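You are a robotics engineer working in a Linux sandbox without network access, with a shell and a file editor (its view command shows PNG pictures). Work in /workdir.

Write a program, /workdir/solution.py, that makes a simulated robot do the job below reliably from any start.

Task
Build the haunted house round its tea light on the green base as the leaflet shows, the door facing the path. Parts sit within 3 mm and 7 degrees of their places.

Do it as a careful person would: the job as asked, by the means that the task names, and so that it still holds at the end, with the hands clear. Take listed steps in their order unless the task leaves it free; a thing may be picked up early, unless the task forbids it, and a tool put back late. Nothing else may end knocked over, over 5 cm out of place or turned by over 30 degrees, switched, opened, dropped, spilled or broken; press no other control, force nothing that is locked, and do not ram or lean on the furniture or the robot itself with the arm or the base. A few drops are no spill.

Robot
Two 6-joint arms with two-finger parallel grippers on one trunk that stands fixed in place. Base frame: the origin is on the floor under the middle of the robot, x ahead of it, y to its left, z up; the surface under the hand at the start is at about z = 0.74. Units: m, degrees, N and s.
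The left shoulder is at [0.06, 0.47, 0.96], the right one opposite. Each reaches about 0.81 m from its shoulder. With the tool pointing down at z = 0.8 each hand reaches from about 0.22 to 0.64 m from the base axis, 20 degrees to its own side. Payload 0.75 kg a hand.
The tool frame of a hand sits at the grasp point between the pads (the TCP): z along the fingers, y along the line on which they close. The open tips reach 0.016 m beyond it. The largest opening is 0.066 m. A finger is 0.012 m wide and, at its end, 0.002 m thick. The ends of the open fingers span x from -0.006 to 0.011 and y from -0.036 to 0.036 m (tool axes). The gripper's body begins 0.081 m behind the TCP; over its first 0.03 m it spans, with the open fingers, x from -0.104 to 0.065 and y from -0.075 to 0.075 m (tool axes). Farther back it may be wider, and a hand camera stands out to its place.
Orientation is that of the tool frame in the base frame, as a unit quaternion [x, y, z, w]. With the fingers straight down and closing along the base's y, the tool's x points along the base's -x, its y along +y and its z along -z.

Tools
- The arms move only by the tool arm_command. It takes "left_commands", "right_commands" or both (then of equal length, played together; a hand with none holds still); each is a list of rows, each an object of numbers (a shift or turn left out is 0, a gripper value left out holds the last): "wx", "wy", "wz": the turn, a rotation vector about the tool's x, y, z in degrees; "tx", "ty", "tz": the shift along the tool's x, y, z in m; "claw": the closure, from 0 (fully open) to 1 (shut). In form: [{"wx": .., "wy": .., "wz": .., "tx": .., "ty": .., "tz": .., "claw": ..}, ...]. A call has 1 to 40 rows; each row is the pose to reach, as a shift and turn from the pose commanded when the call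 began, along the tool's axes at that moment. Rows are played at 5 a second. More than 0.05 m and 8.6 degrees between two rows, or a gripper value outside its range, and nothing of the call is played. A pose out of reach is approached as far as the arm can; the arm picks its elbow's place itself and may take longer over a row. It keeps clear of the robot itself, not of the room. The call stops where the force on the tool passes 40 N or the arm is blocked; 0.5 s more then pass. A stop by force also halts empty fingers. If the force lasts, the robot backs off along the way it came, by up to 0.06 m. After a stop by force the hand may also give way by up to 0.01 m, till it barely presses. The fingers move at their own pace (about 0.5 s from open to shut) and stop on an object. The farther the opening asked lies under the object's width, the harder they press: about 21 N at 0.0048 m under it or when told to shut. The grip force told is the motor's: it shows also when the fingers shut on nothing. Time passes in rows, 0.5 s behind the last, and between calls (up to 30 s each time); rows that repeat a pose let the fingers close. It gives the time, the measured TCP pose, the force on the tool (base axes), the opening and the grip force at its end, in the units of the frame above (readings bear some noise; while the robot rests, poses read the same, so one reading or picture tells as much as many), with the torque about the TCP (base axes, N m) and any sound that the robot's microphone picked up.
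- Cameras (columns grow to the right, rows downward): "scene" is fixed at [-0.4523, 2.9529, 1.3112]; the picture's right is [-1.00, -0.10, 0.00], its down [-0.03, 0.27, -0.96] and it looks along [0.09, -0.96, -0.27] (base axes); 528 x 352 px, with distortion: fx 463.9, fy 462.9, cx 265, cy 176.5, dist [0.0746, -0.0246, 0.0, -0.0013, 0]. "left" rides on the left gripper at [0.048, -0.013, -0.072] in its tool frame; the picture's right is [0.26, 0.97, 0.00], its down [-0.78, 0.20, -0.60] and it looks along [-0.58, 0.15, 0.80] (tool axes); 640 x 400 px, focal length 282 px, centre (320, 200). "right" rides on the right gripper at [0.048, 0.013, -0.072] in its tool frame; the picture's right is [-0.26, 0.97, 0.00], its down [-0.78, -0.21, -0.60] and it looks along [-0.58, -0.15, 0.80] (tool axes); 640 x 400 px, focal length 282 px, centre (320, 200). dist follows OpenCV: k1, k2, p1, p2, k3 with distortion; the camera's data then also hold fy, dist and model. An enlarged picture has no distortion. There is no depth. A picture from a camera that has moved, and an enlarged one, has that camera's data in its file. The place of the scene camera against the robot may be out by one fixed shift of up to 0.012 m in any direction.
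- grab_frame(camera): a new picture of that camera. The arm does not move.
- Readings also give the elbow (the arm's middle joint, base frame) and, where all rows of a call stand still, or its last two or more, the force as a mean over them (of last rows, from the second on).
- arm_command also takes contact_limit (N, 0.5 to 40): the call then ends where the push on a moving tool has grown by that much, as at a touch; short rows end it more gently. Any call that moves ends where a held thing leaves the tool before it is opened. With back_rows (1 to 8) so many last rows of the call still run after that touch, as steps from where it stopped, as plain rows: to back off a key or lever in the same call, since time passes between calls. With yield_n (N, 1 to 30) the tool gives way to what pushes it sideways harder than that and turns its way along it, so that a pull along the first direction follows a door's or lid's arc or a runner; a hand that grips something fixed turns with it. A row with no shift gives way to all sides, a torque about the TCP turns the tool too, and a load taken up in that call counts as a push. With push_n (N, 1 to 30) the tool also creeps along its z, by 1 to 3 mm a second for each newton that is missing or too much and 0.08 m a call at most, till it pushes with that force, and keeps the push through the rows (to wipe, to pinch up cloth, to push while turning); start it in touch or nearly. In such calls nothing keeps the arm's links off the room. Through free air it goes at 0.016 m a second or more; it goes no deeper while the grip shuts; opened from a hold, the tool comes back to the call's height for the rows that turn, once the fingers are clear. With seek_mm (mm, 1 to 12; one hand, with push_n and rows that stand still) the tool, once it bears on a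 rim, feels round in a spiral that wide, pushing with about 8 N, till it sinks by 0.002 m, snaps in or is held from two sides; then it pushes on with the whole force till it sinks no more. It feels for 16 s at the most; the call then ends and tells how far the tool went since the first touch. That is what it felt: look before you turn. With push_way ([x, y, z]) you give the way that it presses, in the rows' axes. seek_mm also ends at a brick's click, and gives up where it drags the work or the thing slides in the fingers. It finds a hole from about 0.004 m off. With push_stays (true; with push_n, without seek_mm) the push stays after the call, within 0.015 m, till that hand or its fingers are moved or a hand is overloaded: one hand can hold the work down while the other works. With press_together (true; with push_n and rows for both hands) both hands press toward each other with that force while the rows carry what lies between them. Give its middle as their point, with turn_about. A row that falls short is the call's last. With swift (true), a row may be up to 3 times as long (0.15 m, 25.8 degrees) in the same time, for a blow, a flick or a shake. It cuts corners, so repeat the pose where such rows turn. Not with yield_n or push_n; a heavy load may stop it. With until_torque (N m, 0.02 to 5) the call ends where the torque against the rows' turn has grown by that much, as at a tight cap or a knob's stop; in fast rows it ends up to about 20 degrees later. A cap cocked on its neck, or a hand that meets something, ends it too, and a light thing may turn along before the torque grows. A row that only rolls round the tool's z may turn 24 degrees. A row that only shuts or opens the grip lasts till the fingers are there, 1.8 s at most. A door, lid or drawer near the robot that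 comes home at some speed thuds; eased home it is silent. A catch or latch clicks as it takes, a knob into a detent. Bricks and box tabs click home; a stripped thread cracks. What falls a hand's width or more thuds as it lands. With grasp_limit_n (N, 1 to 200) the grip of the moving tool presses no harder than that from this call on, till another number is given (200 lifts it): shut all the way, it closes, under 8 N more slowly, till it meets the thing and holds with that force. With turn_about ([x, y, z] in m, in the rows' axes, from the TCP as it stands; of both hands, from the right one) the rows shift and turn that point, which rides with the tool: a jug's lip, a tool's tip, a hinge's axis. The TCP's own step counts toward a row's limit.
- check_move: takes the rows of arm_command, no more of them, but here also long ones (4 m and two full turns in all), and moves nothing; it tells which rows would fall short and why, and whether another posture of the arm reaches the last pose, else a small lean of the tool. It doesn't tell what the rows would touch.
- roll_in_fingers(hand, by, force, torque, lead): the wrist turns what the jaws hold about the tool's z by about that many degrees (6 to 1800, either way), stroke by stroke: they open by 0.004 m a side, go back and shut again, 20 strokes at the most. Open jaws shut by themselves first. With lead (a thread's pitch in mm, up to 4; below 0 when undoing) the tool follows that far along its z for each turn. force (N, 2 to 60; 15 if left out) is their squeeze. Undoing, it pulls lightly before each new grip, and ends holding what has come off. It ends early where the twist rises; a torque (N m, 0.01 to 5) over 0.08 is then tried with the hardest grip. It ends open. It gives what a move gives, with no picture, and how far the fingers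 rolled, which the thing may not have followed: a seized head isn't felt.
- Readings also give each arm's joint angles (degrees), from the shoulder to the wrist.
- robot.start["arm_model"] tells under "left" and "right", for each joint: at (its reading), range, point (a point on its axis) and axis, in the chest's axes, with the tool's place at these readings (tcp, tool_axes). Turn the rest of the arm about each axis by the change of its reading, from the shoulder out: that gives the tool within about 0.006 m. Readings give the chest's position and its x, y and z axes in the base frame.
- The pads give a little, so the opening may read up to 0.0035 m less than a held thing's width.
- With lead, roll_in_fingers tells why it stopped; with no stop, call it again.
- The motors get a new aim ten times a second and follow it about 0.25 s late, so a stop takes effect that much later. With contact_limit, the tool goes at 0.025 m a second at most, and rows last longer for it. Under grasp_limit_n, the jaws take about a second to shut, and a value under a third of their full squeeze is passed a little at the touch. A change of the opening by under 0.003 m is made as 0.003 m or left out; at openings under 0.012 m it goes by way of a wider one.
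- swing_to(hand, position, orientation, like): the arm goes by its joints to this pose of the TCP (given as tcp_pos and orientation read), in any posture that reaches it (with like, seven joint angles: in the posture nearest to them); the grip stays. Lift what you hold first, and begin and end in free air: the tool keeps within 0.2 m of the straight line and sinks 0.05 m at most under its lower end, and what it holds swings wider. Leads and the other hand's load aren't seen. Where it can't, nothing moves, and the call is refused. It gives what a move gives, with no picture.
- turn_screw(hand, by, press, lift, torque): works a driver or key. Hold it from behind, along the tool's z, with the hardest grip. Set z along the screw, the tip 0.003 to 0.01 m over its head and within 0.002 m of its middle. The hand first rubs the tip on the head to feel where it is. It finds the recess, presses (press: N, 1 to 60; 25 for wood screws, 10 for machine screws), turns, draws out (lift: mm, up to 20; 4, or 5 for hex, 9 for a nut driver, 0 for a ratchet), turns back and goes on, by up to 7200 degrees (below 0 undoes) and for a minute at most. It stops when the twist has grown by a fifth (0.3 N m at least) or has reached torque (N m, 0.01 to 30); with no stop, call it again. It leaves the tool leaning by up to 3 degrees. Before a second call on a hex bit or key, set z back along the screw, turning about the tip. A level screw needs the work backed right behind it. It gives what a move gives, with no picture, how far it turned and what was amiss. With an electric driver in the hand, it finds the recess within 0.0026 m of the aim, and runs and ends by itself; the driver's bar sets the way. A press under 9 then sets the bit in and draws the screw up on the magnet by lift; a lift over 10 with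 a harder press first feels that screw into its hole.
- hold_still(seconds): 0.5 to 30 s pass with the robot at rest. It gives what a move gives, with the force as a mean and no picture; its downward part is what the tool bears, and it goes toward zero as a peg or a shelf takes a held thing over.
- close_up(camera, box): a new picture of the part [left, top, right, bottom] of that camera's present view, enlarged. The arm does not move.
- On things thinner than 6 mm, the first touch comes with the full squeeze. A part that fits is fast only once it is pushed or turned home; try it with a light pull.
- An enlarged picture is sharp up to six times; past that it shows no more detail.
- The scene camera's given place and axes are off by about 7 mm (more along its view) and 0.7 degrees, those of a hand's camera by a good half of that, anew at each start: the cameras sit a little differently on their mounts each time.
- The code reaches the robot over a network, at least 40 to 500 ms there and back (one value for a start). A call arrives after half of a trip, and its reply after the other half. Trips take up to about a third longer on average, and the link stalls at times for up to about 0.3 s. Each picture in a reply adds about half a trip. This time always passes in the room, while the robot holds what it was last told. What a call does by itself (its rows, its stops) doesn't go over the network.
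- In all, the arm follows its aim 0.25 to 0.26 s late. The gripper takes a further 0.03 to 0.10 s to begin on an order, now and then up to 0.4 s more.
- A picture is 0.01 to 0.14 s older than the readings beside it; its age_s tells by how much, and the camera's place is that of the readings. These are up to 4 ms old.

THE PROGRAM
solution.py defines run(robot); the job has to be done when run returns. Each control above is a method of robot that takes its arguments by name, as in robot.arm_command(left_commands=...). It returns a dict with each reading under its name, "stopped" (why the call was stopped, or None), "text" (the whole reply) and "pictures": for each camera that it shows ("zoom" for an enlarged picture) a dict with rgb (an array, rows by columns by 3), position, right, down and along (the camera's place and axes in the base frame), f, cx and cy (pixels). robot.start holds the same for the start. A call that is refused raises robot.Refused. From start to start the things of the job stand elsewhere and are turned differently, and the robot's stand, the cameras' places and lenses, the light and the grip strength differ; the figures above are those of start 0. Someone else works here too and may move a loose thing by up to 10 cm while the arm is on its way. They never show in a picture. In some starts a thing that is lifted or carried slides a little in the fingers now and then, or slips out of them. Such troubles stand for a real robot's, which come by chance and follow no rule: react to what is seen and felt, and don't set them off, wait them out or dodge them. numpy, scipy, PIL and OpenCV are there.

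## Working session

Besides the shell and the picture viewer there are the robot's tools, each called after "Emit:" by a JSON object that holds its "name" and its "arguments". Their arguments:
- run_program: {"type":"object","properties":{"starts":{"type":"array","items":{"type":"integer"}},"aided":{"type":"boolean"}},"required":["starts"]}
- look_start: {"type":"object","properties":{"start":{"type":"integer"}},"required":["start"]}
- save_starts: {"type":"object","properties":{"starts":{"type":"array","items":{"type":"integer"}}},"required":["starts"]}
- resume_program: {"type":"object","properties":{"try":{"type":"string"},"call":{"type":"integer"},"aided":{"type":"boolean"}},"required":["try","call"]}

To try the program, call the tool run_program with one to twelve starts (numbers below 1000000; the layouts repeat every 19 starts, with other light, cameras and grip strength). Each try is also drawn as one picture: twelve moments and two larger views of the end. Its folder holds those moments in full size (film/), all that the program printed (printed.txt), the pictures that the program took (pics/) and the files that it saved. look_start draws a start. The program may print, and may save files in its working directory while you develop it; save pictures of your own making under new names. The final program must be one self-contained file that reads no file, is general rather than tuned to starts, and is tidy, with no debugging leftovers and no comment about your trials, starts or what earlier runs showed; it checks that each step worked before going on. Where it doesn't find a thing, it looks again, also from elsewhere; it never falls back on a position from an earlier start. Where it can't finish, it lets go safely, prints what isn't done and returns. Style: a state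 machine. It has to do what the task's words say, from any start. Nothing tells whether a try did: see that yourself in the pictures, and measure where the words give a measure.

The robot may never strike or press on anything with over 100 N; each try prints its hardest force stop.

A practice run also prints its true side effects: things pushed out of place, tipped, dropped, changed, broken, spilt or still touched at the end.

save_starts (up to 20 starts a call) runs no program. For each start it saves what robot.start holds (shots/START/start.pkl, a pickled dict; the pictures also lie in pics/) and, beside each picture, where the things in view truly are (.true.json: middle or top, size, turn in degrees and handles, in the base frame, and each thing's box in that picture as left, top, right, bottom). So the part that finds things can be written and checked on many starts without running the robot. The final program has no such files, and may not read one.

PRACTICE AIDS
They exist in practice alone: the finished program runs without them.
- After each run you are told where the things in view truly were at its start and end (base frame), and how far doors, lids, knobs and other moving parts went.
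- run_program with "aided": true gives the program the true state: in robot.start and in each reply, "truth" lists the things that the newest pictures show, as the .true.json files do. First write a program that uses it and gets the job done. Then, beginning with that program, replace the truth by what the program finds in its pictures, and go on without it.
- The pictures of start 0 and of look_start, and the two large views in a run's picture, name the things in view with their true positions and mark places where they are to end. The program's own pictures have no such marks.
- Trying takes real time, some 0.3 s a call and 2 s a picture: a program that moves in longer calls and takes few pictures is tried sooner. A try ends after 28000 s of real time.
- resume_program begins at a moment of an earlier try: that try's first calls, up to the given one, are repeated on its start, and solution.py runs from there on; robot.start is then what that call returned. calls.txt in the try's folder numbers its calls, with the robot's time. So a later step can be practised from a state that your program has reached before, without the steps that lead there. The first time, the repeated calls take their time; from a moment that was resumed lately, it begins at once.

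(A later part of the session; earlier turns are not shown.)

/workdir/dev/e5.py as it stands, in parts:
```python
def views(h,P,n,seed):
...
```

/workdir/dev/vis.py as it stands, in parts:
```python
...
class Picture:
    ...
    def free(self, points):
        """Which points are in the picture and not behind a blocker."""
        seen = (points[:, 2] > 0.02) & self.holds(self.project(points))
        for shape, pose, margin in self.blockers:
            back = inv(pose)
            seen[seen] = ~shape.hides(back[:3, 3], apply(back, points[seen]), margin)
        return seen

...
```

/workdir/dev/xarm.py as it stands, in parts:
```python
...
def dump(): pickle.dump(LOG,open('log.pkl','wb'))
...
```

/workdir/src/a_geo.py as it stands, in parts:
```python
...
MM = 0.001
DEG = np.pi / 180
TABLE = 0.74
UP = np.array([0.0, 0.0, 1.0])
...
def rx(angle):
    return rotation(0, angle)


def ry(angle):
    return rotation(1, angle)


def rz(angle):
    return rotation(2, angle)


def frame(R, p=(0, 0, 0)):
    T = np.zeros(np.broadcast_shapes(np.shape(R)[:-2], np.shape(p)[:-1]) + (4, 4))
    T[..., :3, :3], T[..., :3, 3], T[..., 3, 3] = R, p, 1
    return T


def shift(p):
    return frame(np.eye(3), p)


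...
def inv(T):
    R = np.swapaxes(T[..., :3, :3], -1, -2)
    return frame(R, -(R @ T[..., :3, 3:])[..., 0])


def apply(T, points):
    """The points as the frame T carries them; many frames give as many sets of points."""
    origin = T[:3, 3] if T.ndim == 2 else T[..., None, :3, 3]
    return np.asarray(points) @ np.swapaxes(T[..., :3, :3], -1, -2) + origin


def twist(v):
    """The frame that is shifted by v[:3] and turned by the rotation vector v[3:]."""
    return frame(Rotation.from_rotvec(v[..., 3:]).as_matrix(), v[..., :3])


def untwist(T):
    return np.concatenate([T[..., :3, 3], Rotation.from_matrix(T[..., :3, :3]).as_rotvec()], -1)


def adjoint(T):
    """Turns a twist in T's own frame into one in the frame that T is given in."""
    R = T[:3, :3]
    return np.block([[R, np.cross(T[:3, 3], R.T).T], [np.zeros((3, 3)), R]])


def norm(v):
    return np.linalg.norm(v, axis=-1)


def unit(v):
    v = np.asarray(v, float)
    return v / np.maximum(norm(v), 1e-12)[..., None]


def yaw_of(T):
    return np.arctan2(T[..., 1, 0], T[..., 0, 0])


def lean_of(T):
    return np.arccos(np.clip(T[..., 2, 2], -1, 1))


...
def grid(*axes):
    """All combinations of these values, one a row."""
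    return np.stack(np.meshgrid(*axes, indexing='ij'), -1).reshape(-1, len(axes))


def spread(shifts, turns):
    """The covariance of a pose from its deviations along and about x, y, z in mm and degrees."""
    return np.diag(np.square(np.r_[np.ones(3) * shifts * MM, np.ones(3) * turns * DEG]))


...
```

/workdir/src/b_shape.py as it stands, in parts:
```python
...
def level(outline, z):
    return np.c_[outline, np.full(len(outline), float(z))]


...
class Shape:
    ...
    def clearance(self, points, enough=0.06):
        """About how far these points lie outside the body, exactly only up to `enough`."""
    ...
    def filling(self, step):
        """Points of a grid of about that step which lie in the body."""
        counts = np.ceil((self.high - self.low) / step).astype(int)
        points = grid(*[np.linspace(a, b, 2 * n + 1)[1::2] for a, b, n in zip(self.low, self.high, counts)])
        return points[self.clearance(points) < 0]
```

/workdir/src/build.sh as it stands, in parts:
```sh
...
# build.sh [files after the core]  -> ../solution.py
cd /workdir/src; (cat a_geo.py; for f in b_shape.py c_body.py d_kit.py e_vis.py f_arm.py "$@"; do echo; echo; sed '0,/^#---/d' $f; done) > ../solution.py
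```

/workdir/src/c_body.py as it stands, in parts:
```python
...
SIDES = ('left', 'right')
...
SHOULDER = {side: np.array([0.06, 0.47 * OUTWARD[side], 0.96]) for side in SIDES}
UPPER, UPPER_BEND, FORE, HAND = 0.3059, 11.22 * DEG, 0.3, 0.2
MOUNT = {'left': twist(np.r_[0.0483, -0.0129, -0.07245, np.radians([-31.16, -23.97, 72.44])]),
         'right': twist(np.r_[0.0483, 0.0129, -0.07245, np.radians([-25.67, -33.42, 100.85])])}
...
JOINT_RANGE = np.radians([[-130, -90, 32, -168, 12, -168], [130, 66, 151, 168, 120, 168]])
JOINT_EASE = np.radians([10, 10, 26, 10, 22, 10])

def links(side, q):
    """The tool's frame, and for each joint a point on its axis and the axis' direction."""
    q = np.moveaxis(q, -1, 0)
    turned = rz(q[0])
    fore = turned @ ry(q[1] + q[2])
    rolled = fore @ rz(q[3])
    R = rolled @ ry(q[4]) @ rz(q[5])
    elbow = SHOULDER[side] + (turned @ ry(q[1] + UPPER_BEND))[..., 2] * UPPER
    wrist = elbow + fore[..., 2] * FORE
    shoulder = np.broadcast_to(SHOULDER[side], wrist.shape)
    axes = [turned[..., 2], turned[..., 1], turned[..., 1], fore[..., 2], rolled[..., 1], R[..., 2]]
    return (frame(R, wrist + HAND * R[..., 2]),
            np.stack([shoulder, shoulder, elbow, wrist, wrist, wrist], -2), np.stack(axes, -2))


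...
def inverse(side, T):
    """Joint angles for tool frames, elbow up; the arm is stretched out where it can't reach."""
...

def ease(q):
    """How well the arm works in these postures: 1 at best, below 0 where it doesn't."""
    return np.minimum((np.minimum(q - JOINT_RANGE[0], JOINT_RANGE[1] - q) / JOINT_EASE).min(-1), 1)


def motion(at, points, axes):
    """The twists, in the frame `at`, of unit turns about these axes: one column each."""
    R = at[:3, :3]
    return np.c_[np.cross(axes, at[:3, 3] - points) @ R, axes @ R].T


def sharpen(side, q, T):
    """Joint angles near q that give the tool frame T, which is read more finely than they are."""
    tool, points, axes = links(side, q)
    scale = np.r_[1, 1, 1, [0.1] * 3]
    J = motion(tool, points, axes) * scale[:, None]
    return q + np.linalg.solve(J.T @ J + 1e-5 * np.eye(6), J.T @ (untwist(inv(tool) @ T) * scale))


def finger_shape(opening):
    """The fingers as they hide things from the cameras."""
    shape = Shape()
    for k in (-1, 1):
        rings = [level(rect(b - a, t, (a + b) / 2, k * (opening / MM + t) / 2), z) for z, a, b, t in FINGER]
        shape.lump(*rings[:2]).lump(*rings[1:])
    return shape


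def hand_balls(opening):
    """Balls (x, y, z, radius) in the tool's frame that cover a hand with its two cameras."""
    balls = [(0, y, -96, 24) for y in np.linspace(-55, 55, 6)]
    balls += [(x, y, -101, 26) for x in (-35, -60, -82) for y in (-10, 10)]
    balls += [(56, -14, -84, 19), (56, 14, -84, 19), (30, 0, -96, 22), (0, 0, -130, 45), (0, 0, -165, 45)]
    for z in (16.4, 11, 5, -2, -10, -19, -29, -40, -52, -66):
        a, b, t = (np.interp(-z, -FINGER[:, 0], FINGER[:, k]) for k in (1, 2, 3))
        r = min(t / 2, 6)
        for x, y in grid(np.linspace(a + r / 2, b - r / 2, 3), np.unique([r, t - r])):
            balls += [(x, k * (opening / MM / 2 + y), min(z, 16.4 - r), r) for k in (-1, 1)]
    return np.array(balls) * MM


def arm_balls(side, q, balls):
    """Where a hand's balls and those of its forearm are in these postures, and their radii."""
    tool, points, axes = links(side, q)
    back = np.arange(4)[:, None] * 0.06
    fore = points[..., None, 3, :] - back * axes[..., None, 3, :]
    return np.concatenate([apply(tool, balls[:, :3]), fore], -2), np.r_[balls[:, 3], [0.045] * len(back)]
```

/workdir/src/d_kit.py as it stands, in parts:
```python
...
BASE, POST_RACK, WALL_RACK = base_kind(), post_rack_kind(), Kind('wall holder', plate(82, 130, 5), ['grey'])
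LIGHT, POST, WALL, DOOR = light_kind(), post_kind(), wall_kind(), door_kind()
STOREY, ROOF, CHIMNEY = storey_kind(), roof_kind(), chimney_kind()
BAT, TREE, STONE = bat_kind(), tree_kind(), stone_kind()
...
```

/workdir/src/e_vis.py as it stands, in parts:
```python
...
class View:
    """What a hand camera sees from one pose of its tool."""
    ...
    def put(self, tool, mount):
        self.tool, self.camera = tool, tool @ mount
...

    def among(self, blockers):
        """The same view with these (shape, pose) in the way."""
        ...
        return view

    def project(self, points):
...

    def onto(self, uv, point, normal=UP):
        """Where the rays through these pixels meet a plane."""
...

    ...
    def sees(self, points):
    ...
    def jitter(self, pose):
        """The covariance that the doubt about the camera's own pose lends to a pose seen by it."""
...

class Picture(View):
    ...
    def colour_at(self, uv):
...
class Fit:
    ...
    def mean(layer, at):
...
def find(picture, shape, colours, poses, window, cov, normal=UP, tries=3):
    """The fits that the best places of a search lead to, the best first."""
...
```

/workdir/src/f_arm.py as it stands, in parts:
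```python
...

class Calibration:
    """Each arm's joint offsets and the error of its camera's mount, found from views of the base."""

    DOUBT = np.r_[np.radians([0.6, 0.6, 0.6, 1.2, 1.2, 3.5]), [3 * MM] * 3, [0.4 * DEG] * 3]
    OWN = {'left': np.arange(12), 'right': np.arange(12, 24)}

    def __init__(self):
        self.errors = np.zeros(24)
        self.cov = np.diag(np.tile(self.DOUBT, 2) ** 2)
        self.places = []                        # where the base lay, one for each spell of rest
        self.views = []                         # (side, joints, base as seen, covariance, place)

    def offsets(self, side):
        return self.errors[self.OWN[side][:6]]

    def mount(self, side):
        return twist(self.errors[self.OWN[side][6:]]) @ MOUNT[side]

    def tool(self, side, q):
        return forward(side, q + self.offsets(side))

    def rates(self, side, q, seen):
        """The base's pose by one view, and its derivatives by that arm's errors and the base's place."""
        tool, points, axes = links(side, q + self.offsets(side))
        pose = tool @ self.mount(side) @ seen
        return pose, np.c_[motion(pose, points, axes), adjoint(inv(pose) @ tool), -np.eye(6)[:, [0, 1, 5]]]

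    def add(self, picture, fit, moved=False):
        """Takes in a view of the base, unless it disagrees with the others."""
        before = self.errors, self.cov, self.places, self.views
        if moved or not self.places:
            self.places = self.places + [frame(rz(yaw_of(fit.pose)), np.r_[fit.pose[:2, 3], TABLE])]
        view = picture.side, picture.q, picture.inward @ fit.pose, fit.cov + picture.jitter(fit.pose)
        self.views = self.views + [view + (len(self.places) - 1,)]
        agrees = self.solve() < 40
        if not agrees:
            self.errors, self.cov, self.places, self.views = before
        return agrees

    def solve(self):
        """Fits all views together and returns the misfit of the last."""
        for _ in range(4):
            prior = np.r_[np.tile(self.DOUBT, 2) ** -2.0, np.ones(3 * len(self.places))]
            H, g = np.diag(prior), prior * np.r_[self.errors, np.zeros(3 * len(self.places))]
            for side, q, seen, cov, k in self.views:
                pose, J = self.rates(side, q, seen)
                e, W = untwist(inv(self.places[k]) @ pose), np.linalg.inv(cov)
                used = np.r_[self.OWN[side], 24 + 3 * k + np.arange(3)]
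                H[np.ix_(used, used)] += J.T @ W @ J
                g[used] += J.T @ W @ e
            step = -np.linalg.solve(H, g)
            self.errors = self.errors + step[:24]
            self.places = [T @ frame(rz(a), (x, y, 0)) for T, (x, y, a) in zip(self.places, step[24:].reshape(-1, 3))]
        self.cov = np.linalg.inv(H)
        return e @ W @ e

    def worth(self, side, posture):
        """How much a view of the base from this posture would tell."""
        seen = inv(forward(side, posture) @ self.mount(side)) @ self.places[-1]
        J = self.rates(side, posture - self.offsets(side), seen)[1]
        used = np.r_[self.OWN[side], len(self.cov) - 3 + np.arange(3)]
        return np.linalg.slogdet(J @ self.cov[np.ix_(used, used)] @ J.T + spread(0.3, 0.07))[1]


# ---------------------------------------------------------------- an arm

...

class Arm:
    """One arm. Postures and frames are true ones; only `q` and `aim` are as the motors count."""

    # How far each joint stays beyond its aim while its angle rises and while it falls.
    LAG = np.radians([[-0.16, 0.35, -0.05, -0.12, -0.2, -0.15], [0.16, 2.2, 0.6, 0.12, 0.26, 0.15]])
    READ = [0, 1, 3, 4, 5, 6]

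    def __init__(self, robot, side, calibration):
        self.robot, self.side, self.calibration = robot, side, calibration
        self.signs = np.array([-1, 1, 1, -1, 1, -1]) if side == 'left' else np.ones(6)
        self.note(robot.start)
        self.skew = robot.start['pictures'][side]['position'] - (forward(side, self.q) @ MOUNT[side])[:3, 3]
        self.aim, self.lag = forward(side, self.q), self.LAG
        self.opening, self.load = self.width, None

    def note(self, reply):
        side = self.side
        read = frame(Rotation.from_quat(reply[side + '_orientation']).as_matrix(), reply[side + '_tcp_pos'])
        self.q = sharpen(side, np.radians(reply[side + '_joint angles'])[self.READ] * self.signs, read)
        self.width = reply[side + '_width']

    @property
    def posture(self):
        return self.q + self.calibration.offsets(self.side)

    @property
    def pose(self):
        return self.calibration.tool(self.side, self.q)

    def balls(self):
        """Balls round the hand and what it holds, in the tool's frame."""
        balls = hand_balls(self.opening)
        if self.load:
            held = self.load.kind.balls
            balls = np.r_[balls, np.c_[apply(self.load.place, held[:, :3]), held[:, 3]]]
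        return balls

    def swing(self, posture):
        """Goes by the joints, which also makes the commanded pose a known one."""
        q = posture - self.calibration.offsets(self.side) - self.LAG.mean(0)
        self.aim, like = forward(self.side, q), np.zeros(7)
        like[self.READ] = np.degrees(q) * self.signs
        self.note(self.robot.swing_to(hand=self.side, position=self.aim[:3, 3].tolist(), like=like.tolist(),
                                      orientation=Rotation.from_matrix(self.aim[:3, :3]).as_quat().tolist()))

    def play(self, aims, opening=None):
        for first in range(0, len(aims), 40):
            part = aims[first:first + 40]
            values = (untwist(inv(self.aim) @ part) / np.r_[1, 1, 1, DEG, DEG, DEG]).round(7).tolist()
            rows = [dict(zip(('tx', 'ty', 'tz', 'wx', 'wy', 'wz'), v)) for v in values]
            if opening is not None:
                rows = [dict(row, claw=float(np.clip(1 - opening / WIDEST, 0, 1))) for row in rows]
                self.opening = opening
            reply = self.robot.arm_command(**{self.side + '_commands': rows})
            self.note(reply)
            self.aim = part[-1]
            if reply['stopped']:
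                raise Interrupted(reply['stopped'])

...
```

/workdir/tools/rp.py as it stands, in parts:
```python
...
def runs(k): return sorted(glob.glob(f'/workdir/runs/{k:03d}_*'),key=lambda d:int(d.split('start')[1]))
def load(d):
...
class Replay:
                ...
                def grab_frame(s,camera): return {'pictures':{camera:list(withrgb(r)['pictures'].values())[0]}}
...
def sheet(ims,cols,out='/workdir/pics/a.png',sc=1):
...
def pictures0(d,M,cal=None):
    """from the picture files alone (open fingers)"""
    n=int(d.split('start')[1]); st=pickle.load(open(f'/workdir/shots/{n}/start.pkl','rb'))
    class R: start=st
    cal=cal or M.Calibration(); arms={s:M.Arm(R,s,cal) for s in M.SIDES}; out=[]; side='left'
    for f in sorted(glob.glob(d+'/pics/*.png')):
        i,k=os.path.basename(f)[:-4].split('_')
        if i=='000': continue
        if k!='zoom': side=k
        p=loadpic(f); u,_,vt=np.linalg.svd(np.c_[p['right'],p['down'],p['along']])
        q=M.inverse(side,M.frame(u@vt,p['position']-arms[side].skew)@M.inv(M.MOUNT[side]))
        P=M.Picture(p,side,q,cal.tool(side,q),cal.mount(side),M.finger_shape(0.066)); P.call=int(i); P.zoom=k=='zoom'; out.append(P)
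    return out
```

View /workdir/pics/a.png

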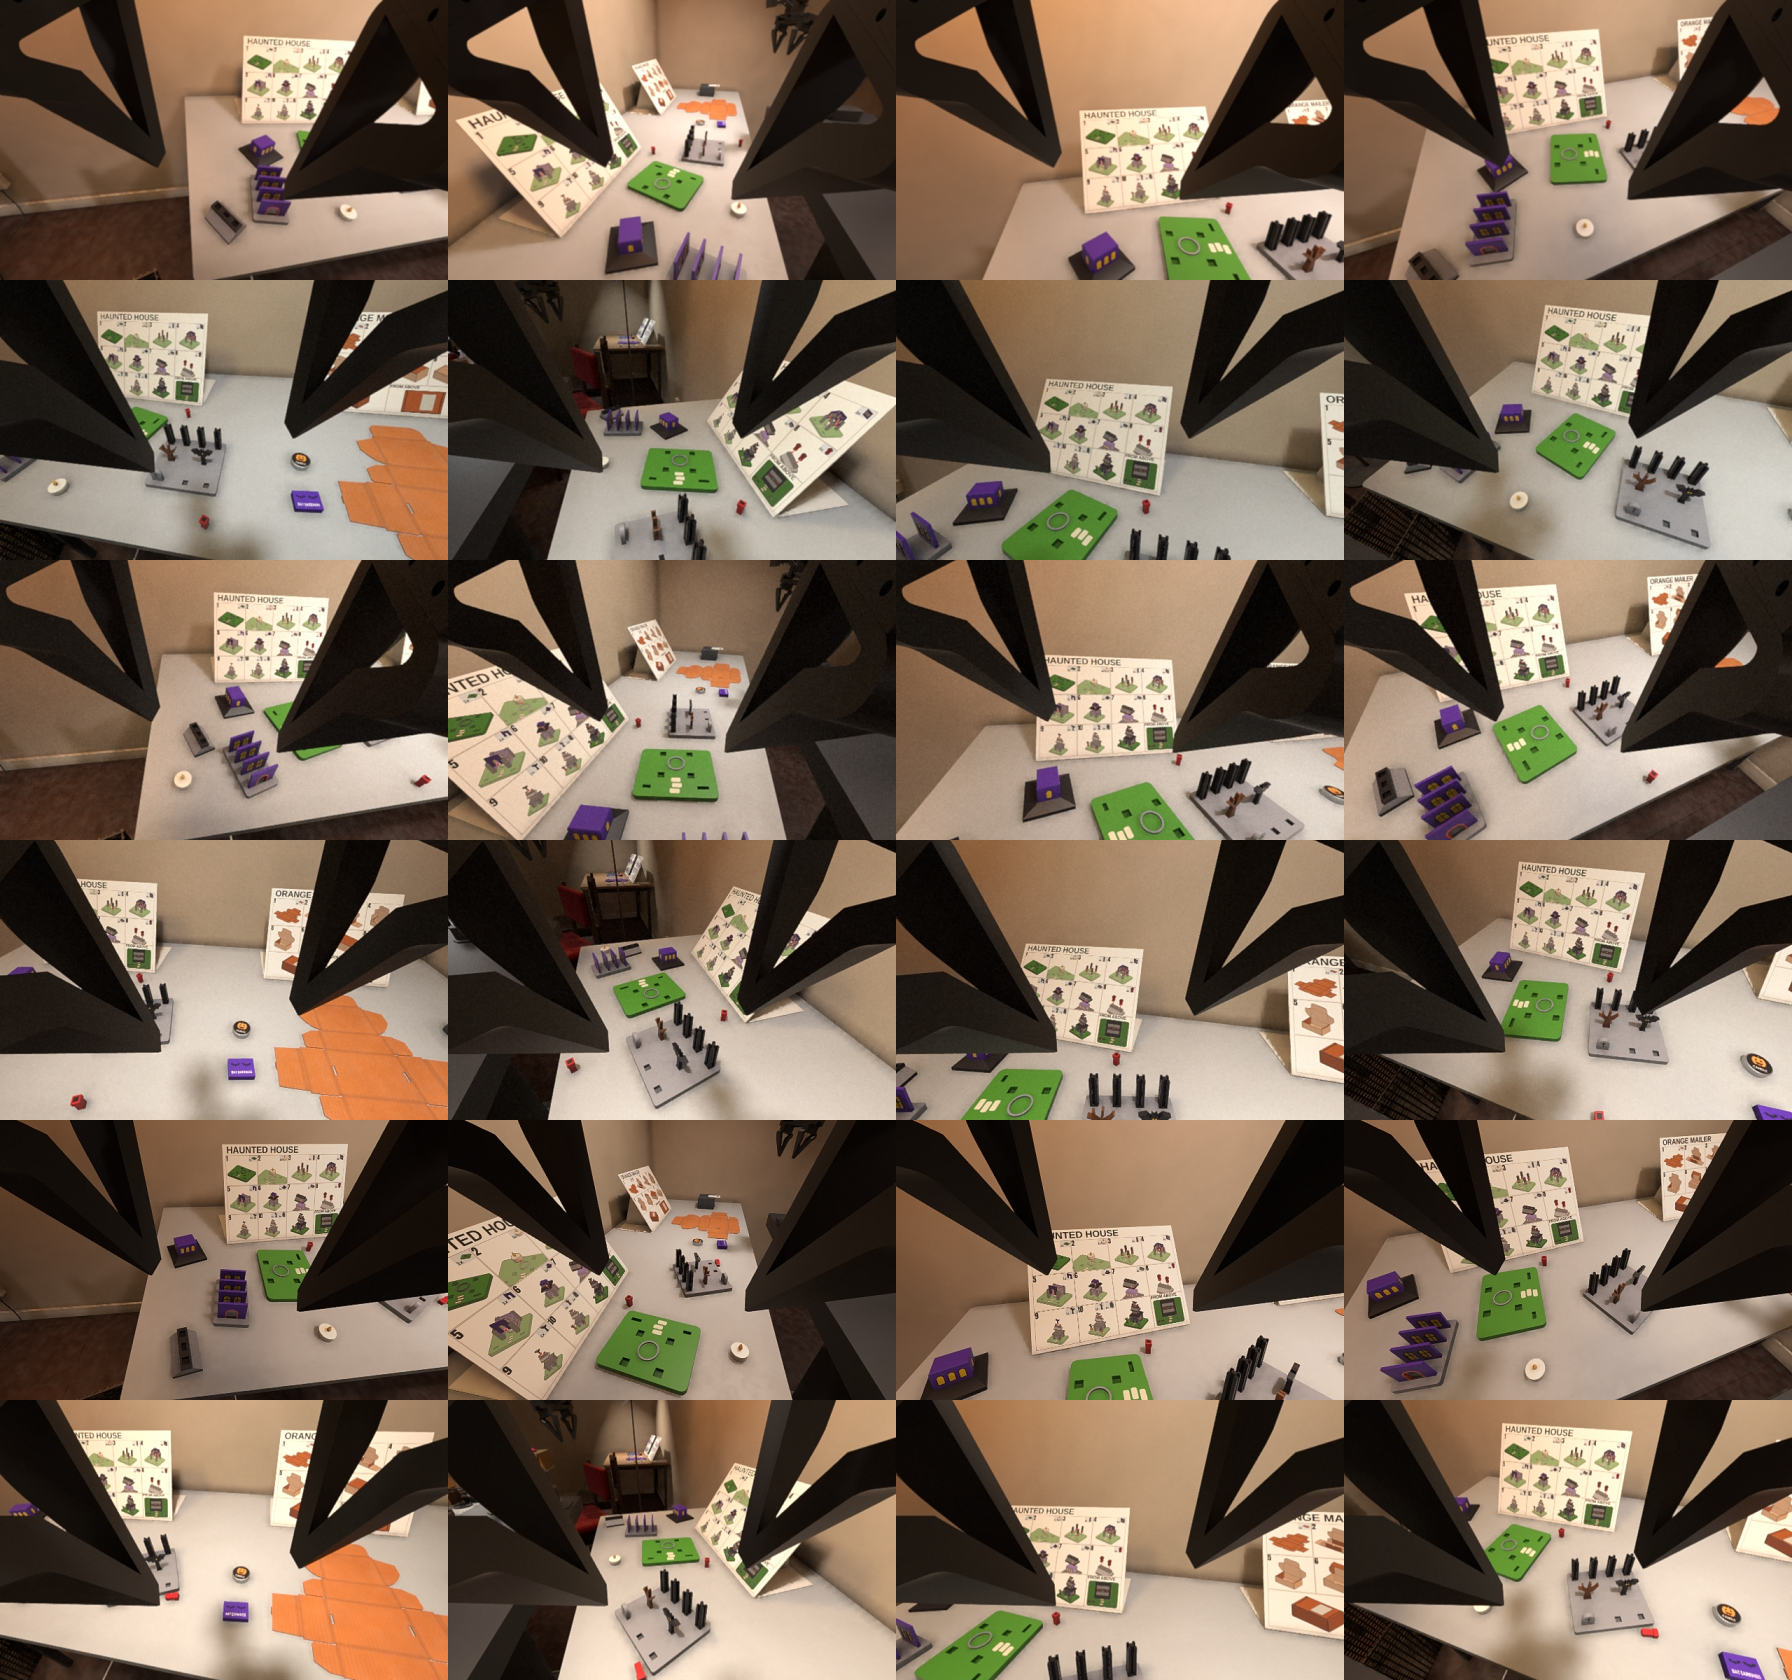

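```bash
cd /workdir/src
python - <<'EOF'
s=open('c_body.py').read()
a=s.index('def links(side, q):'); b=s.index('def finger_shape')
new='''def ease(q):
    """How well an arm works in these postures: 1 at best, below 0 where it doesn't."""
    return np.minimum((np.minimum(q - JOINT_RANGE[0], JOINT_RANGE[1] - q) / JOINT_EASE).min(-1), 1)


def motion(at, points, axes):
    """The twists, in the frame `at`, of unit turns about these axes: one column each."""
    R = at[:3, :3]
    return np.c_[np.cross(axes, at[:3, 3] - points) @ R, axes @ R].T


class Chain:
    """An arm's geometry, with the errors of its joints' zeros, its camera's mount and its shoulder."""

    def __init__(self, side, errors=np.zeros(18)):
        self.zeros = errors[:6]
        self.mount = twist(errors[6:12]) @ MOUNT[side]
        self.root = shift(SHOULDER[side]) @ twist(errors[12:])

    def links(self, q):
        """The tool's frame, and for each joint a point on its axis and the axis' direction."""
        q = np.moveaxis(q + self.zeros, -1, 0)
        turned = self.root[:3, :3] @ rz(q[0])
        fore = turned @ ry(q[1] + q[2])
        rolled = fore @ rz(q[3])
        R = rolled @ ry(q[4]) @ rz(q[5])
        elbow = self.root[:3, 3] + (turned @ ry(q[1] + UPPER_BEND))[..., 2] * UPPER
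        wrist = elbow + fore[..., 2] * FORE
        shoulder = np.broadcast_to(self.root[:3, 3], wrist.shape)
        axes = [turned[..., 2], turned[..., 1], turned[..., 1], fore[..., 2], rolled[..., 1], R[..., 2]]
        return (frame(R, wrist + HAND * R[..., 2]),
                np.stack([shoulder, shoulder, elbow, wrist, wrist, wrist], -2), np.stack(axes, -2))

    def tool(self, q):
        return self.links(q)[0]

    def joints(self, T):
        """Joint angles for tool frames, elbow up; the arm is stretched out where it can't reach."""
        T = inv(self.root) @ T
        w = T[..., :3, 3] - HAND * T[..., :3, 2]
        bend = np.arccos(np.clip(((w * w).sum(-1) - UPPER ** 2 - FORE ** 2) / (2 * UPPER * FORE), -1, 1))
        turn = np.arctan2(w[..., 1], w[..., 0])
        lift = np.arctan2(norm(w[..., :2]), w[..., 2]) - np.arctan2(FORE * np.sin(bend), UPPER + FORE * np.cos(bend))
        M = ry(-lift - bend) @ rz(-turn) @ T[..., :3, :3]
        return np.stack([turn, lift - UPPER_BEND, bend + UPPER_BEND, np.arctan2(M[..., 1, 2], M[..., 0, 2]),
                         lean_of(M), np.arctan2(M[..., 2, 1], -M[..., 2, 0])], -1) - self.zeros

    def sharpen(self, q, T):
        """Joint angles near q that give the tool frame T, which is read more finely than they are."""
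        tool, points, axes = self.links(q)
        scale = np.r_[1, 1, 1, [0.1] * 3]
        J = motion(tool, points, axes) * scale[:, None]
        return q + np.linalg.solve(J.T @ J + 1e-5 * np.eye(6), J.T @ (untwist(inv(tool) @ T) * scale))

    def body(self, q, balls):
        """Where a hand's balls and those of its forearm are in these postures, and their radii."""
        tool, points, axes = self.links(q)
        back = np.arange(5)[:, None] * 0.06
        fore = points[..., None, 3, :] - back * axes[..., None, 3, :]
        return np.concatenate([apply(tool, balls[:, :3]), fore], -2), np.r_[balls[:, 3], [0.045] * len(back)]

    def looking(self, eye, point, roll=0.0):
        """The postures in which the camera at `eye` has the point in the part of its view that
        the fingers leave free."""
        ahead = unit(point - eye)
        left = unit(np.cross(UP, ahead))
        R = np.stack([left, np.cross(ahead, left), ahead], -1) @ rz(roll) @ rx(-17 * DEG)
        return self.joints(frame(R, eye) @ inv(self.mount))

    def lookouts(self, point, distances, heights):
        """Postures with ease that look at the point from these distances and heights (degrees)."""
        sideways = np.radians(np.arange(-90, 91, 22.5))
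        far, high, bearing, roll = grid(distances, np.radians(heights), sideways, sideways[::2]).T
        home = self.root[:3, 3] - point
        eyes = point + far[:, None] * (rz(np.arctan2(home[1], home[0]) + bearing) @ ry(-high))[..., 0]
        postures = self.looking(eyes, point, roll)
        return postures[ease(postures) > 0.3]


'''
s=s[:a]+new+s[b:]
s=s[:s.index('\n\ndef arm_balls')]
open('c_body.py','w').write(s)

s=open('f_arm.py').read()
a=s.index('class Calibration'); b=s.index('# ---------------------------------------------------------------- an arm')
new='''class Calibration:
    """The errors of both arms, found from views of the base."""

    DOUBT = np.r_[np.radians([0.6, 0.6, 0.6, 1.2, 1.2, 3.5]), np.tile(np.repeat([3 * MM, 0.4 * DEG], 3), 2)]
    OWN = {'left': np.arange(18), 'right': np.arange(18, 36)}

    def __init__(self):
        self.views = []                         # (side, joints, base as seen, covariance)
        self.adopt(np.zeros(36), None, None)

    def adopt(self, errors, base, cov):
        self.errors, self.base, self.cov = errors, base, cov
        self.chains = {side: Chain(side, errors[self.OWN[side]]) for side in SIDES}

    def rates(self, side, q, seen):
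        """The base's pose by one view, its derivatives by the unknowns, and which these are."""
        chain = self.chains[side]
        tool, points, axes = chain.links(q)
        pose = tool @ chain.mount @ seen
        J = np.c_[motion(pose, points, axes), adjoint(inv(pose) @ tool), adjoint(inv(pose) @ chain.root)]
        return pose, np.c_[J, -np.eye(6)[:, [0, 1, 5]]], np.r_[self.OWN[side], 36:39]

    def add(self, picture, fit):
        """Takes in a view of the base, unless it disagrees with the others."""
        before = self.errors, self.base, self.cov
        if not self.views:
            self.base = frame(rz(yaw_of(fit.pose)), np.r_[fit.pose[:2, 3], TABLE])
        self.views.append((picture.side, picture.q, picture.inward @ fit.pose, fit.cov + picture.jitter(fit.pose)))
        agrees = self.solve() < 30
        if not agrees:
            self.views.pop()
            self.adopt(*before)
        return agrees

    def solve(self):
        """Fits all views together and returns the misfit of the last."""
        prior = np.r_[np.tile(self.DOUBT, 2) ** -2.0, 1, 1, 1]
        for _ in range(4):
            H, g = np.diag(prior), prior * np.r_[self.errors, 0, 0, 0]
            for side, q, seen, cov in self.views:
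                pose, J, used = self.rates(side, q, seen)
                e, W = untwist(inv(self.base) @ pose), np.linalg.inv(cov)
                H[np.ix_(used, used)] += J.T @ W @ J
                g[used] += J.T @ W @ e
            step = -np.linalg.solve(H, g)
            self.adopt(self.errors + step[:36], self.base @ frame(rz(step[38]), (*step[36:38], 0)), np.linalg.inv(H))
        return e @ W @ e

    def worth(self, side, q):
        """How much a view of the base from this posture would tell."""
        chain = self.chains[side]
        _, J, used = self.rates(side, q, inv(chain.tool(q) @ chain.mount) @ self.base)
        return np.linalg.slogdet(J @ self.cov[np.ix_(used, used)] @ J.T + spread(0.3, 0.07))[1]


'''
s=s[:a]+new+s[b:s.index('class Arm:')]+'''class Arm:
    """One arm. Its frames are true ones, but `aim`, the commanded one, is as the robot reckons."""

    # How far each joint stays beyond its aim while its angle rises and while it falls.
    LAG = np.radians([[-0.16, 0.35, -0.05, -0.12, -0.2, -0.15], [0.16, 2.2, 0.6, 0.12, 0.26, 0.15]])
    READ = [0, 1, 3, 4, 5, 6]

    def __init__(self, robot, side, calibration):
        self.robot, self.side, self.calibration, self.plain = robot, side, calibration, Chain(side)
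        self.signs = np.array([-1, 1, 1, -1, 1, -1]) if side == 'left' else np.ones(6)
        self.note(robot.start)
        self.aim, self.lag = self.plain.tool(self.q), self.LAG
        self.skew = robot.start['pictures'][side]['position'] - (self.aim @ self.plain.mount)[:3, 3]
        self.opening, self.load = self.width, None

    def note(self, reply):
        side = self.side
        read = frame(Rotation.from_quat(reply[side + '_orientation']).as_matrix(), reply[side + '_tcp_pos'])
        self.q = self.plain.sharpen(np.radians(reply[side + '_joint angles'])[self.READ] * self.signs, read)
        self.width = reply[side + '_width']

    @property
    def chain(self):
        return self.calibration.chains[self.side]

    @property
    def pose(self):
        return self.chain.tool(self.q)

    def view(self, q=None):
        return View(self.chain.tool(self.q if q is None else q), self.chain.mount, finger_shape(self.opening))

    def picture(self, points=None, border=0.0):
        """A new picture, enlarged to these points with a border round them."""
        zoom, view = 1, self.view()
        if points is not None:
            uv = view.project(points)
            pad = border * view.scale(points.mean(0))
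            low, high = np.clip([uv.min(0) - pad, uv.max(0) + pad], 0, view.size)
            zoom = min((view.size / np.maximum(high - low, 1)).min(), 5)
        if zoom < 1.2:
            data = self.robot.grab_frame(camera=self.side)['pictures'][self.side]
        else:
            half = view.size / zoom / 2
            middle = np.clip((low + high) / 2, half, view.size - half)
            box = np.r_[middle - half, middle + half].round().astype(int).tolist()
            data = self.robot.close_up(camera=self.side, box=box)['pictures']['zoom']
        u, _, vt = np.linalg.svd(np.c_[data['right'], data['down'], data['along']])
        q = self.plain.sharpen(self.q, frame(u @ vt, data['position'] - self.skew) @ inv(self.plain.mount))
        return Picture(data, self.side, q, self.chain.tool(q), self.chain.mount, view.fingers)
'''
open('f_arm.py','w').write(s)

s=open('../tools/rp.py').read()
s=s.replace("q=M.inverse(side,M.frame(u@vt,p['position']-arms[side].skew)@M.inv(M.MOUNT[side]))","q=M.Chain(side).joints(M.frame(u@vt,p['position']-arms[side].skew)@M.inv(M.MOUNT[side]))")
s=s.replace("cal.tool(side,q),cal.mount(side)","cal.chains[side].tool(q),cal.chains[side].mount")
open('../tools/rp.py','w').write(s)
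EOF
cd ../tools && cat > t5.py <<'EOF'
"""calibrate run 19, keep calibrated pictures"""
from rp import *
import f_arm as M
from f_arm import *
TR={0:(.544,-.031,-17),1:(.49,.078,-167),4:(.53,.162,-5),10:(.485,.119,-170),14:(.537,-.011,-177),17:(.568,-.012,-180)}
out={}
for d in runs(19):
    n=int(d.split('start')[1]); x,y,a=TR[n]; B=frame(rz(a*DEG),(x,y,TABLE)); cal=Calibration(); P=pictures0(d,M); line=''
    for p in P:
        if not p.zoom: continue
        c=cal.chains[p.side]; p.put(c.tool(p.q),c.mount)
        f=find(p,BASE.shape,BASE.colours,(B if cal.base is None else cal.base)@frame(rz(np.radians([-6,0,6]))),0.03,spread(20,4))[0]
        ok=f.share>.85 and cal.add(p,f); line+=f' {p.side[0]}{f.share:.2f}/{cal.solve():.0f}' if ok else f' {p.side[0]}{f.share:.2f}/X'
    for p in P: c=cal.chains[p.side]; p.put(c.tool(p.q),c.mount)
    print(n,line,cal.base[:2,3]*1000,round(yaw_of(cal.base)/DEG,1)); out[n]=cal.errors,cal.base
pickle.dump(out,open('cal19.pkl','wb'))
EOF
python t5.py
cat >> rp.py <<'EOF'
def pics19(n,M):
    cal=M.Calibration(); e,B=pickle.load(open('/workdir/tools/cal19.pkl','rb'))[n]; cal.adopt(e,B,None)
    return pictures0(f'/workdir/runs/019_start{n}',M,cal),cal
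def truth(n):
    out=[]
    for f in sorted(glob.glob(f'/workdir/shots/{n%19}/pics/*.true.json')):
        for x in json.load(open(f))['things']:
            if not any(x['name']==y['name'] and x['centre']==y['centre'] for y in out): out.append(x)
    return out
EOF
cat > t4.py <<'EOF'
from rp import *
import f_arm as M
P,cal=pics19(0,M); P=[p for p in P if not p.zoom]
sheet([P[2].rgb[::-1,::-1],P[6].rgb[::-1,::-1],P[1].rgb[::-1,::-1],P[5].rgb[::-1,::-1]],2,sc=1.3)
EOF
python t4.py
```

```text
0  l0.44/X l0.98/0 l1.00/0 l1.00/0 l1.00/0 l1.00/0 l1.00/0 r1.00/0 r1.00/0 r1.00/1 r1.00/0 r1.00/5 r1.00/1 r1.00/0 [546.87 -33.19] -17.6
1  l1.00/0 l0.90/1 l1.00/0 l0.99/1 l1.00/1 l1.00/1 r0.99/0 r1.00/0 r1.00/3 r1.00/0 r1.00/2 r1.00/1 r1.00/1 [493.45  72.95] -167.6
4  l1.00/0 l1.00/0 l1.00/0 l1.00/2 l1.00/1 l0.99/0 l0.99/1 r1.00/0 r1.00/0 r1.00/1 r1.00/0 r1.00/1 r1.00/1 r1.00/2 [523.98 165.77] -4.2
10  l1.00/0 l0.99/0 l0.99/0 l1.00/1 l1.00/0 l1.00/1 r1.00/0 r1.00/0 r0.99/1 r1.00/0 r1.00/1 r1.00/1 r1.00/1 [484.82 119.87] -170.1
14  l1.00/0 l1.00/0 l0.97/1 l1.00/1 l1.00/1 l1.00/1 l1.00/0 r0.99/0 r1.00/0 r1.00/1 r1.00/0 r0.99/5 r0.99/0 r1.00/1 [535.47 -13.57] -177.1
17  l0.99/0 l1.00/0 l0.93/1 l1.00/0 l0.97/0 l0.99/1 l1.00/1 r0.99/0 r1.00/0 r1.00/2 r1.00/0 r1.00/9 r0.98/2 r0.98/1 [566.52  -9.57] -179.6
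```

View /workdir/pics/a.png

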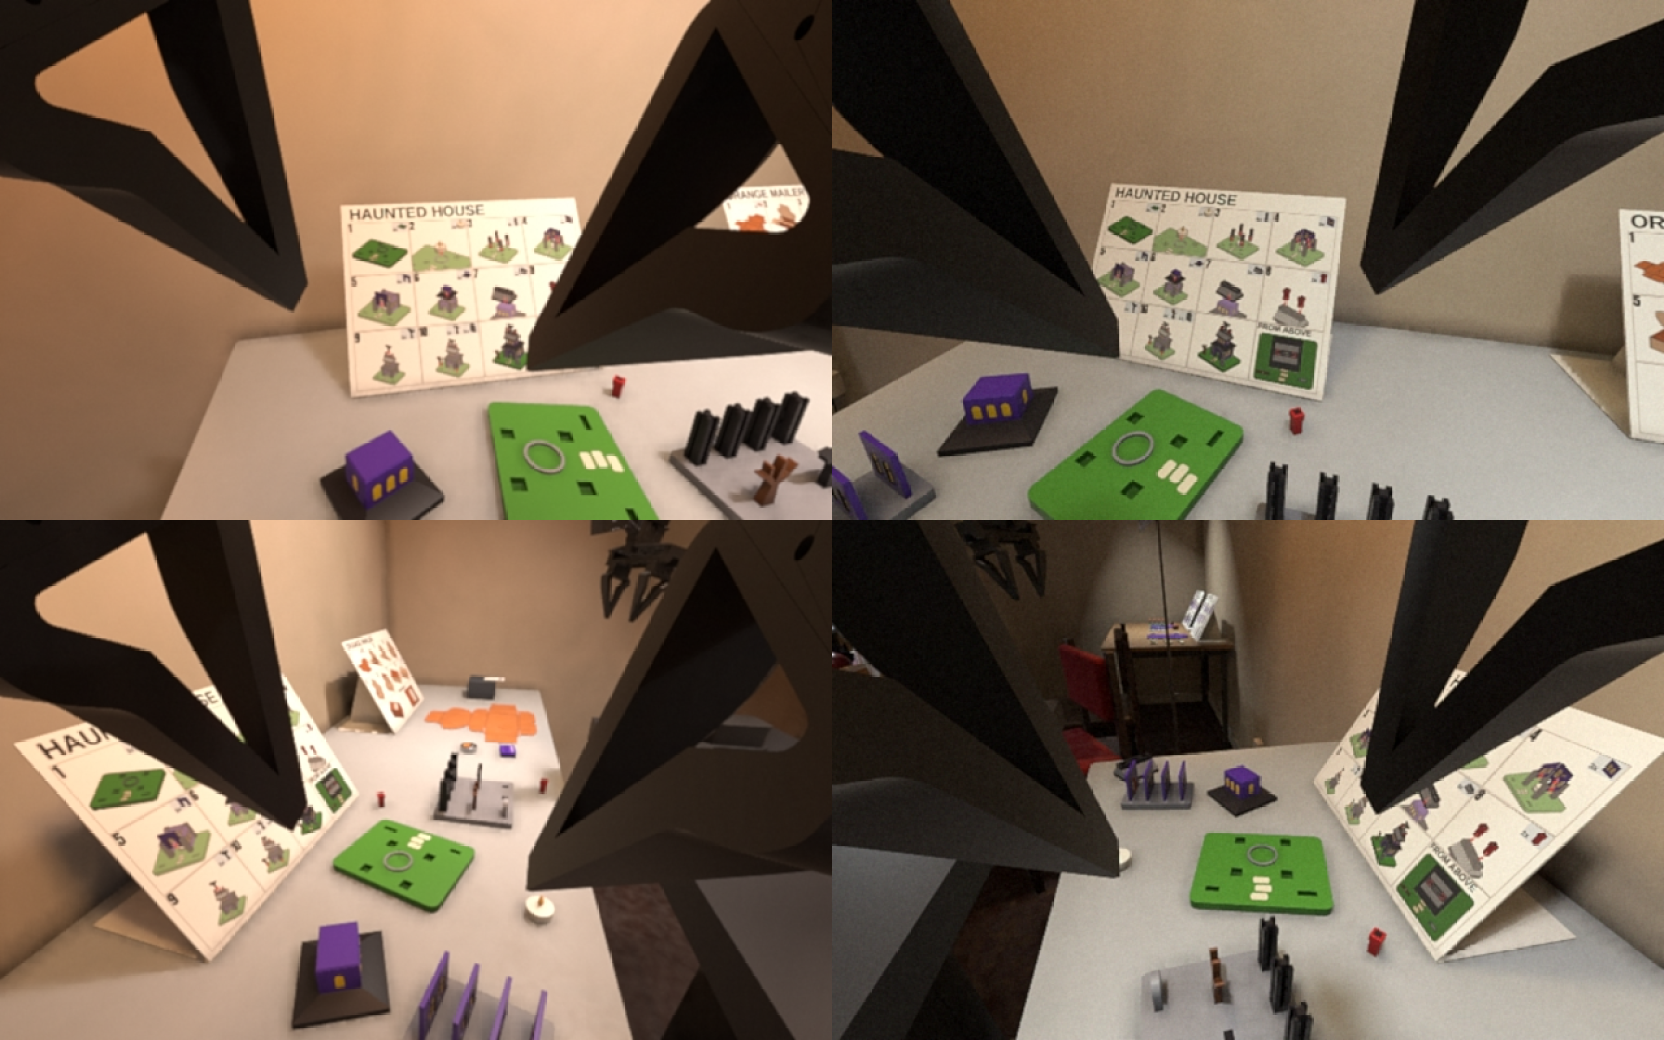

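```bash
cd /workdir/tools && cat > t6.py <<'EOF'
from rp import *
import f_arm as M
from f_arm import *
P,cal=pics19(0,M); P=[p for p in P if not p.zoom]
def ray(p,u,v):
    uv=np.array([639-u/1.3,399-v/1.3]); return p.eye,unit(p.onto(uv,UP*0)-p.eye) if False else unit(np.r_[(uv-p.centre)/p.f,1]@p.camera[:3,:3].T)
def tri(obs):
    A=np.zeros((3,3));b=np.zeros(3)
    for k,u,v in obs:
        e,d=ray(P[k],u,v); Q=np.eye(3)-np.outer(d,d); A+=Q;b+=Q@e
    return np.linalg.solve(A,b)
TL=tri([(2,341,206),(6,278,184),(1,15,222)]);BL=tri([(2,351,396),(1,207,441)]);TR=tri([(2,577,198),(6,514,198),(5,831,230)]);BR=tri([(6,491,399),(5,607,438)])
print(TL*1e3,BL*1e3,TR*1e3,BR*1e3,norm(TL-TR),norm(BL-BR),norm(TL-BL),norm(TR-BR),np.degrees(np.arccos(unit(TL-BL)[2])),np.degrees(np.arccos(unit(TR-BR)[2])))
# rectify
w,h=norm(BL-BR),norm(TL-BL); ex=unit(BR-BL);ez=unit(TL-BL+TR-BR); ims=[]
for k in (2,6):
    g=grid(np.arange(h+.02,-.02,-.0005),np.arange(-.02,w+.02,.0005)); n=len(np.arange(-.02,w+.02,.0005))
    uv=P[k].project(BL+g[:,:1]*ez+g[:,1:]*ex).reshape(-1,n,2).astype(np.float32); ims.append(cv2.remap(P[k].rgb,uv,None,cv2.INTER_CUBIC))
sheet(ims,2); print(w,h)
EOF
python t6.py
```

```text
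[ 870.34  185.89 1005.33] [724.36 197.04 747.21] [ 839.28 -233.57 1004.14] [ 701.01 -223.25  747.68] 0.42061117407687393 0.4209324579976334 0.29674908956294865 0.291546134068139 29.5620441538193 28.397139631076108
0.4209324579976334 0.29674908956294865
```

View /workdir/pics/a.png

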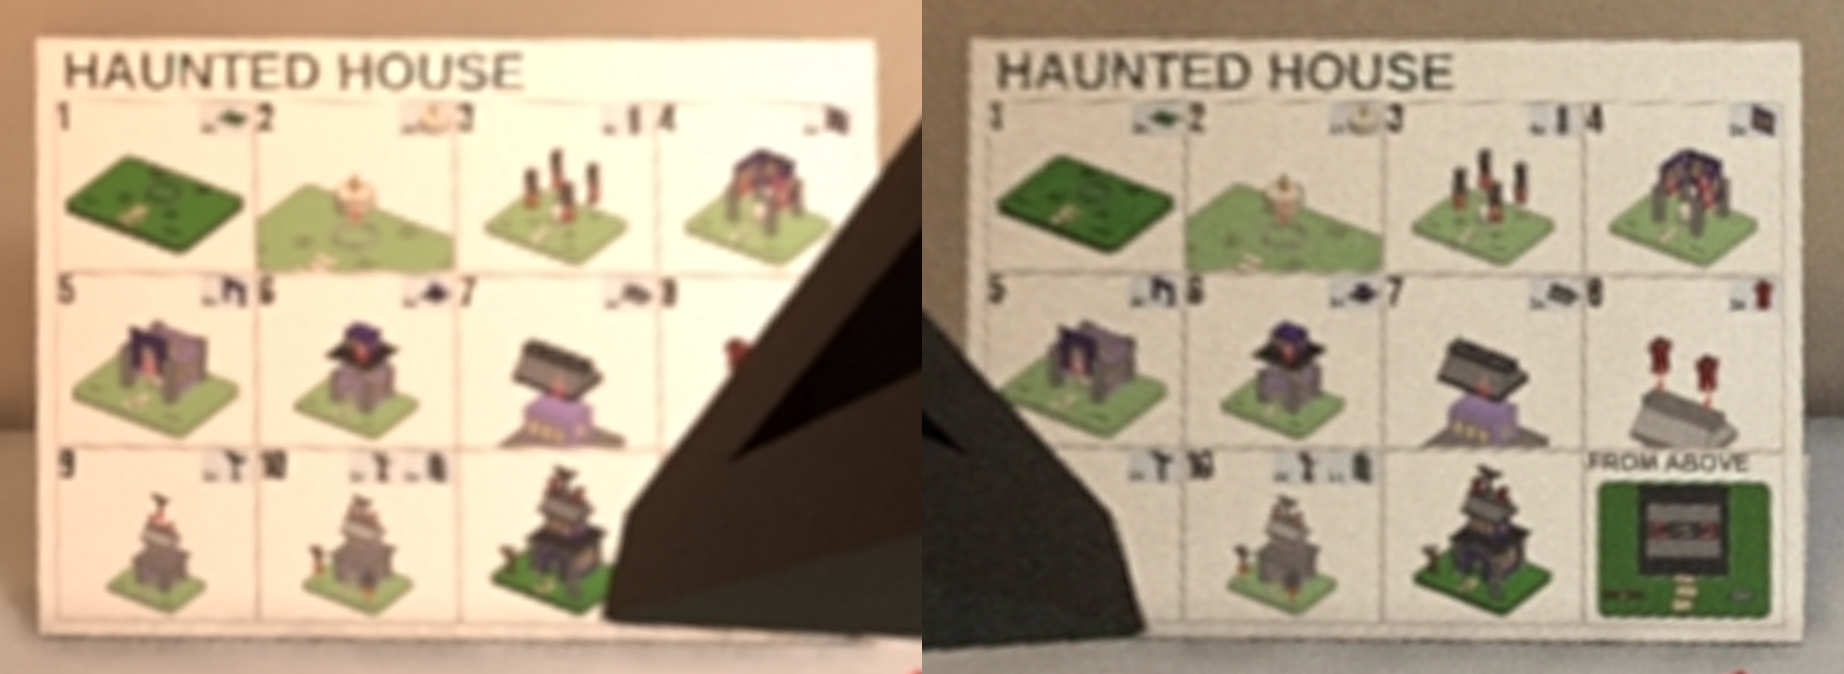

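```bash
cd /workdir/tools && cat > t7.py <<'EOF'
from rp import *
import f_arm as M
from f_arm import *
K={'graveyard base':BASE,'battery tea light':LIGHT,'window wall':WALL,'door wall':DOOR,'grooved corner post':POST,'upper storey':STOREY,'slate roof':ROOF,'chimney':CHIMNEY,'roof bat':BAT,'dead tree':TREE,'gravestone':STONE}
from collections import defaultdict
S=defaultdict(list); TB=[]
cells=level(grid(np.arange(.27,.65,.01),np.arange(-.4,.45,.01)),TABLE)
for n in (0,1,4,10,14,17):
    P,cal=pics19(n,M); T=[(K[t['name']],frame(rz(t['yaw']*DEG),t['centre'][:2]+[t['foot_top_z'][0]])) for t in truth(n) if t['name'] in K and t['tilt']<5]
    G=cal.base@inv(T[0][1]); T=[(k,G@t) for k,t in T]
    line=''
    for p in P:
        v=p.among([(k.shape,t) for k,t in T]); c=cells[v.sees(cells)]
        if len(c)<30: continue
        col=p.colour_at(p.project(c)[None])[0]; w=np.median(col[col.sum(1)>=np.median(col.sum(1))],0)
        if p.side=='left' and n<5: line+=f" {'z' if p.zoom else 'w'}{w.round().astype(int)}"
        S['table'].append(col/w)
        for k,t in T:
            v=p.among([(a.shape,b) for a,b in T if b is not t]); pts=apply(t,k.shape.filling(3*MM)); pts=pts[k.shape.clearance(apply(inv(t),pts))<-1.2*MM]
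            if len(pts)==0: continue
            pts=pts[np.random.choice(len(pts),min(len(pts),200),replace=False)]; pts=pts[v.sees(pts)]
            if len(pts)>20: S[k.name].append(p.colour_at(p.project(pts)[None])[0]/w)
    if line: print(n,line)
for k,L in S.items():
    c=np.vstack(L).astype(np.float32); h,s,v=cv2.cvtColor(c[None],cv2.COLOR_RGB2HSV)[0].T; h=np.where(h>320,h-360,h)
    q=[5,25,50,75,95]; print(f'{k:14s} h',np.percentile(h,q).round(),'s',np.percentile(s,q),'v',np.percentile(v,q), 'per-pic v',np.percentile([np.median(x.max(1)) for x in L],[0,10,90,100]))
EOF
python t7.py
```

```text
0  w[205 176 157] w[242 215 195] z[169 148 134] w[231 205 186] z[195 173 157] w[198 174 158] z[179 158 143] z[182 160 145] z[184 163 147] z[188 166 150] z[188 166 150]
1  w[219 201 186] w[214 199 186] w[221 209 196] z[184 169 157] w[218 203 190] z[187 174 162] z[196 183 171] z[201 184 169] z[191 177 164] z[203 187 175]
4  w[180 158 142] z[158 135 118] w[200 181 165] z[167 148 133] w[220 201 184] w[196 174 159] z[148 131 117] z[143 125 111] z[171 153 139] z[159 142 129] z[174 155 140]
table          h [  9.  28.  38. 203. 262.] s [0.   0.01 0.03 0.06 0.15] v [0.57 0.85 0.94 1.   1.08] per-pic v [0.86 0.9  0.97 0.98]
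tea light      h [ 29.  35.  40.  75. 170.] s [0.02 0.05 0.08 0.14 0.34] v [0.55 0.89 1.13 1.21 1.36] per-pic v [0.7  0.84 1.28 1.35]
window wall    h [-12. 258. 264. 270. 296.] s [0.1  0.24 0.39 0.54 0.67] v [0.2  0.3  0.38 0.52 0.75] per-pic v [0.19 0.31 0.62 0.76]
door wall      h [  1. 260. 263. 270. 297.] s [0.1  0.27 0.44 0.54 0.61] v [0.3  0.4  0.47 0.57 0.74] per-pic v [0.3  0.39 0.6  0.73]
upper storey   h [ -6.  18. 260. 265. 282.] s [0.09 0.2  0.5  0.62 0.65] v [0.19 0.26 0.43 0.65 0.77] per-pic v [0.24 0.28 0.53 0.66]
roof           h [-23.   4.  16.  25. 285.] s [0.03 0.05 0.08 0.17 0.3 ] v [0.14 0.23 0.47 0.67 0.79] per-pic v [0.17 0.28 0.68 0.84]
base           h [ 89.  99. 100. 101. 103.] s [0.24 0.58 0.61 0.63 0.66] v [0.41 0.71 0.76 0.8  0.86] per-pic v [0.58 0.71 0.82 0.85]
post           h [-29.   4.  27. 246. 305.] s [0.02 0.04 0.06 0.11 0.26] v [0.07 0.13 0.18 0.32 0.67] per-pic v [0.08 0.13 0.27 0.7 ]
chimney        h [-1. -0.  1.  2.  5.] s [0.25 0.53 0.63 0.68 0.73] v [0.39 0.5  0.6  0.75 0.93] per-pic v [0.44 0.51 0.67 0.75]
bat            h [-30.   1.  27. 254. 308.] s [0.02 0.03 0.05 0.09 0.27] v [0.13 0.21 0.29 0.44 0.78] per-pic v [0.19 0.21 0.41 0.6 ]
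gravestone     h [-19.  18. 228. 250. 295.] s [0.02 0.03 0.05 0.07 0.12] v [0.3  0.39 0.47 0.58 0.79] per-pic v [0.31 0.36 0.61 0.78]
tree           h [  3.  18.  20.  22. 267.] s [0.03 0.21 0.44 0.51 0.58] v [0.21 0.27 0.34 0.43 0.69] per-pic v [0.25 0.25 0.4  0.41]
```

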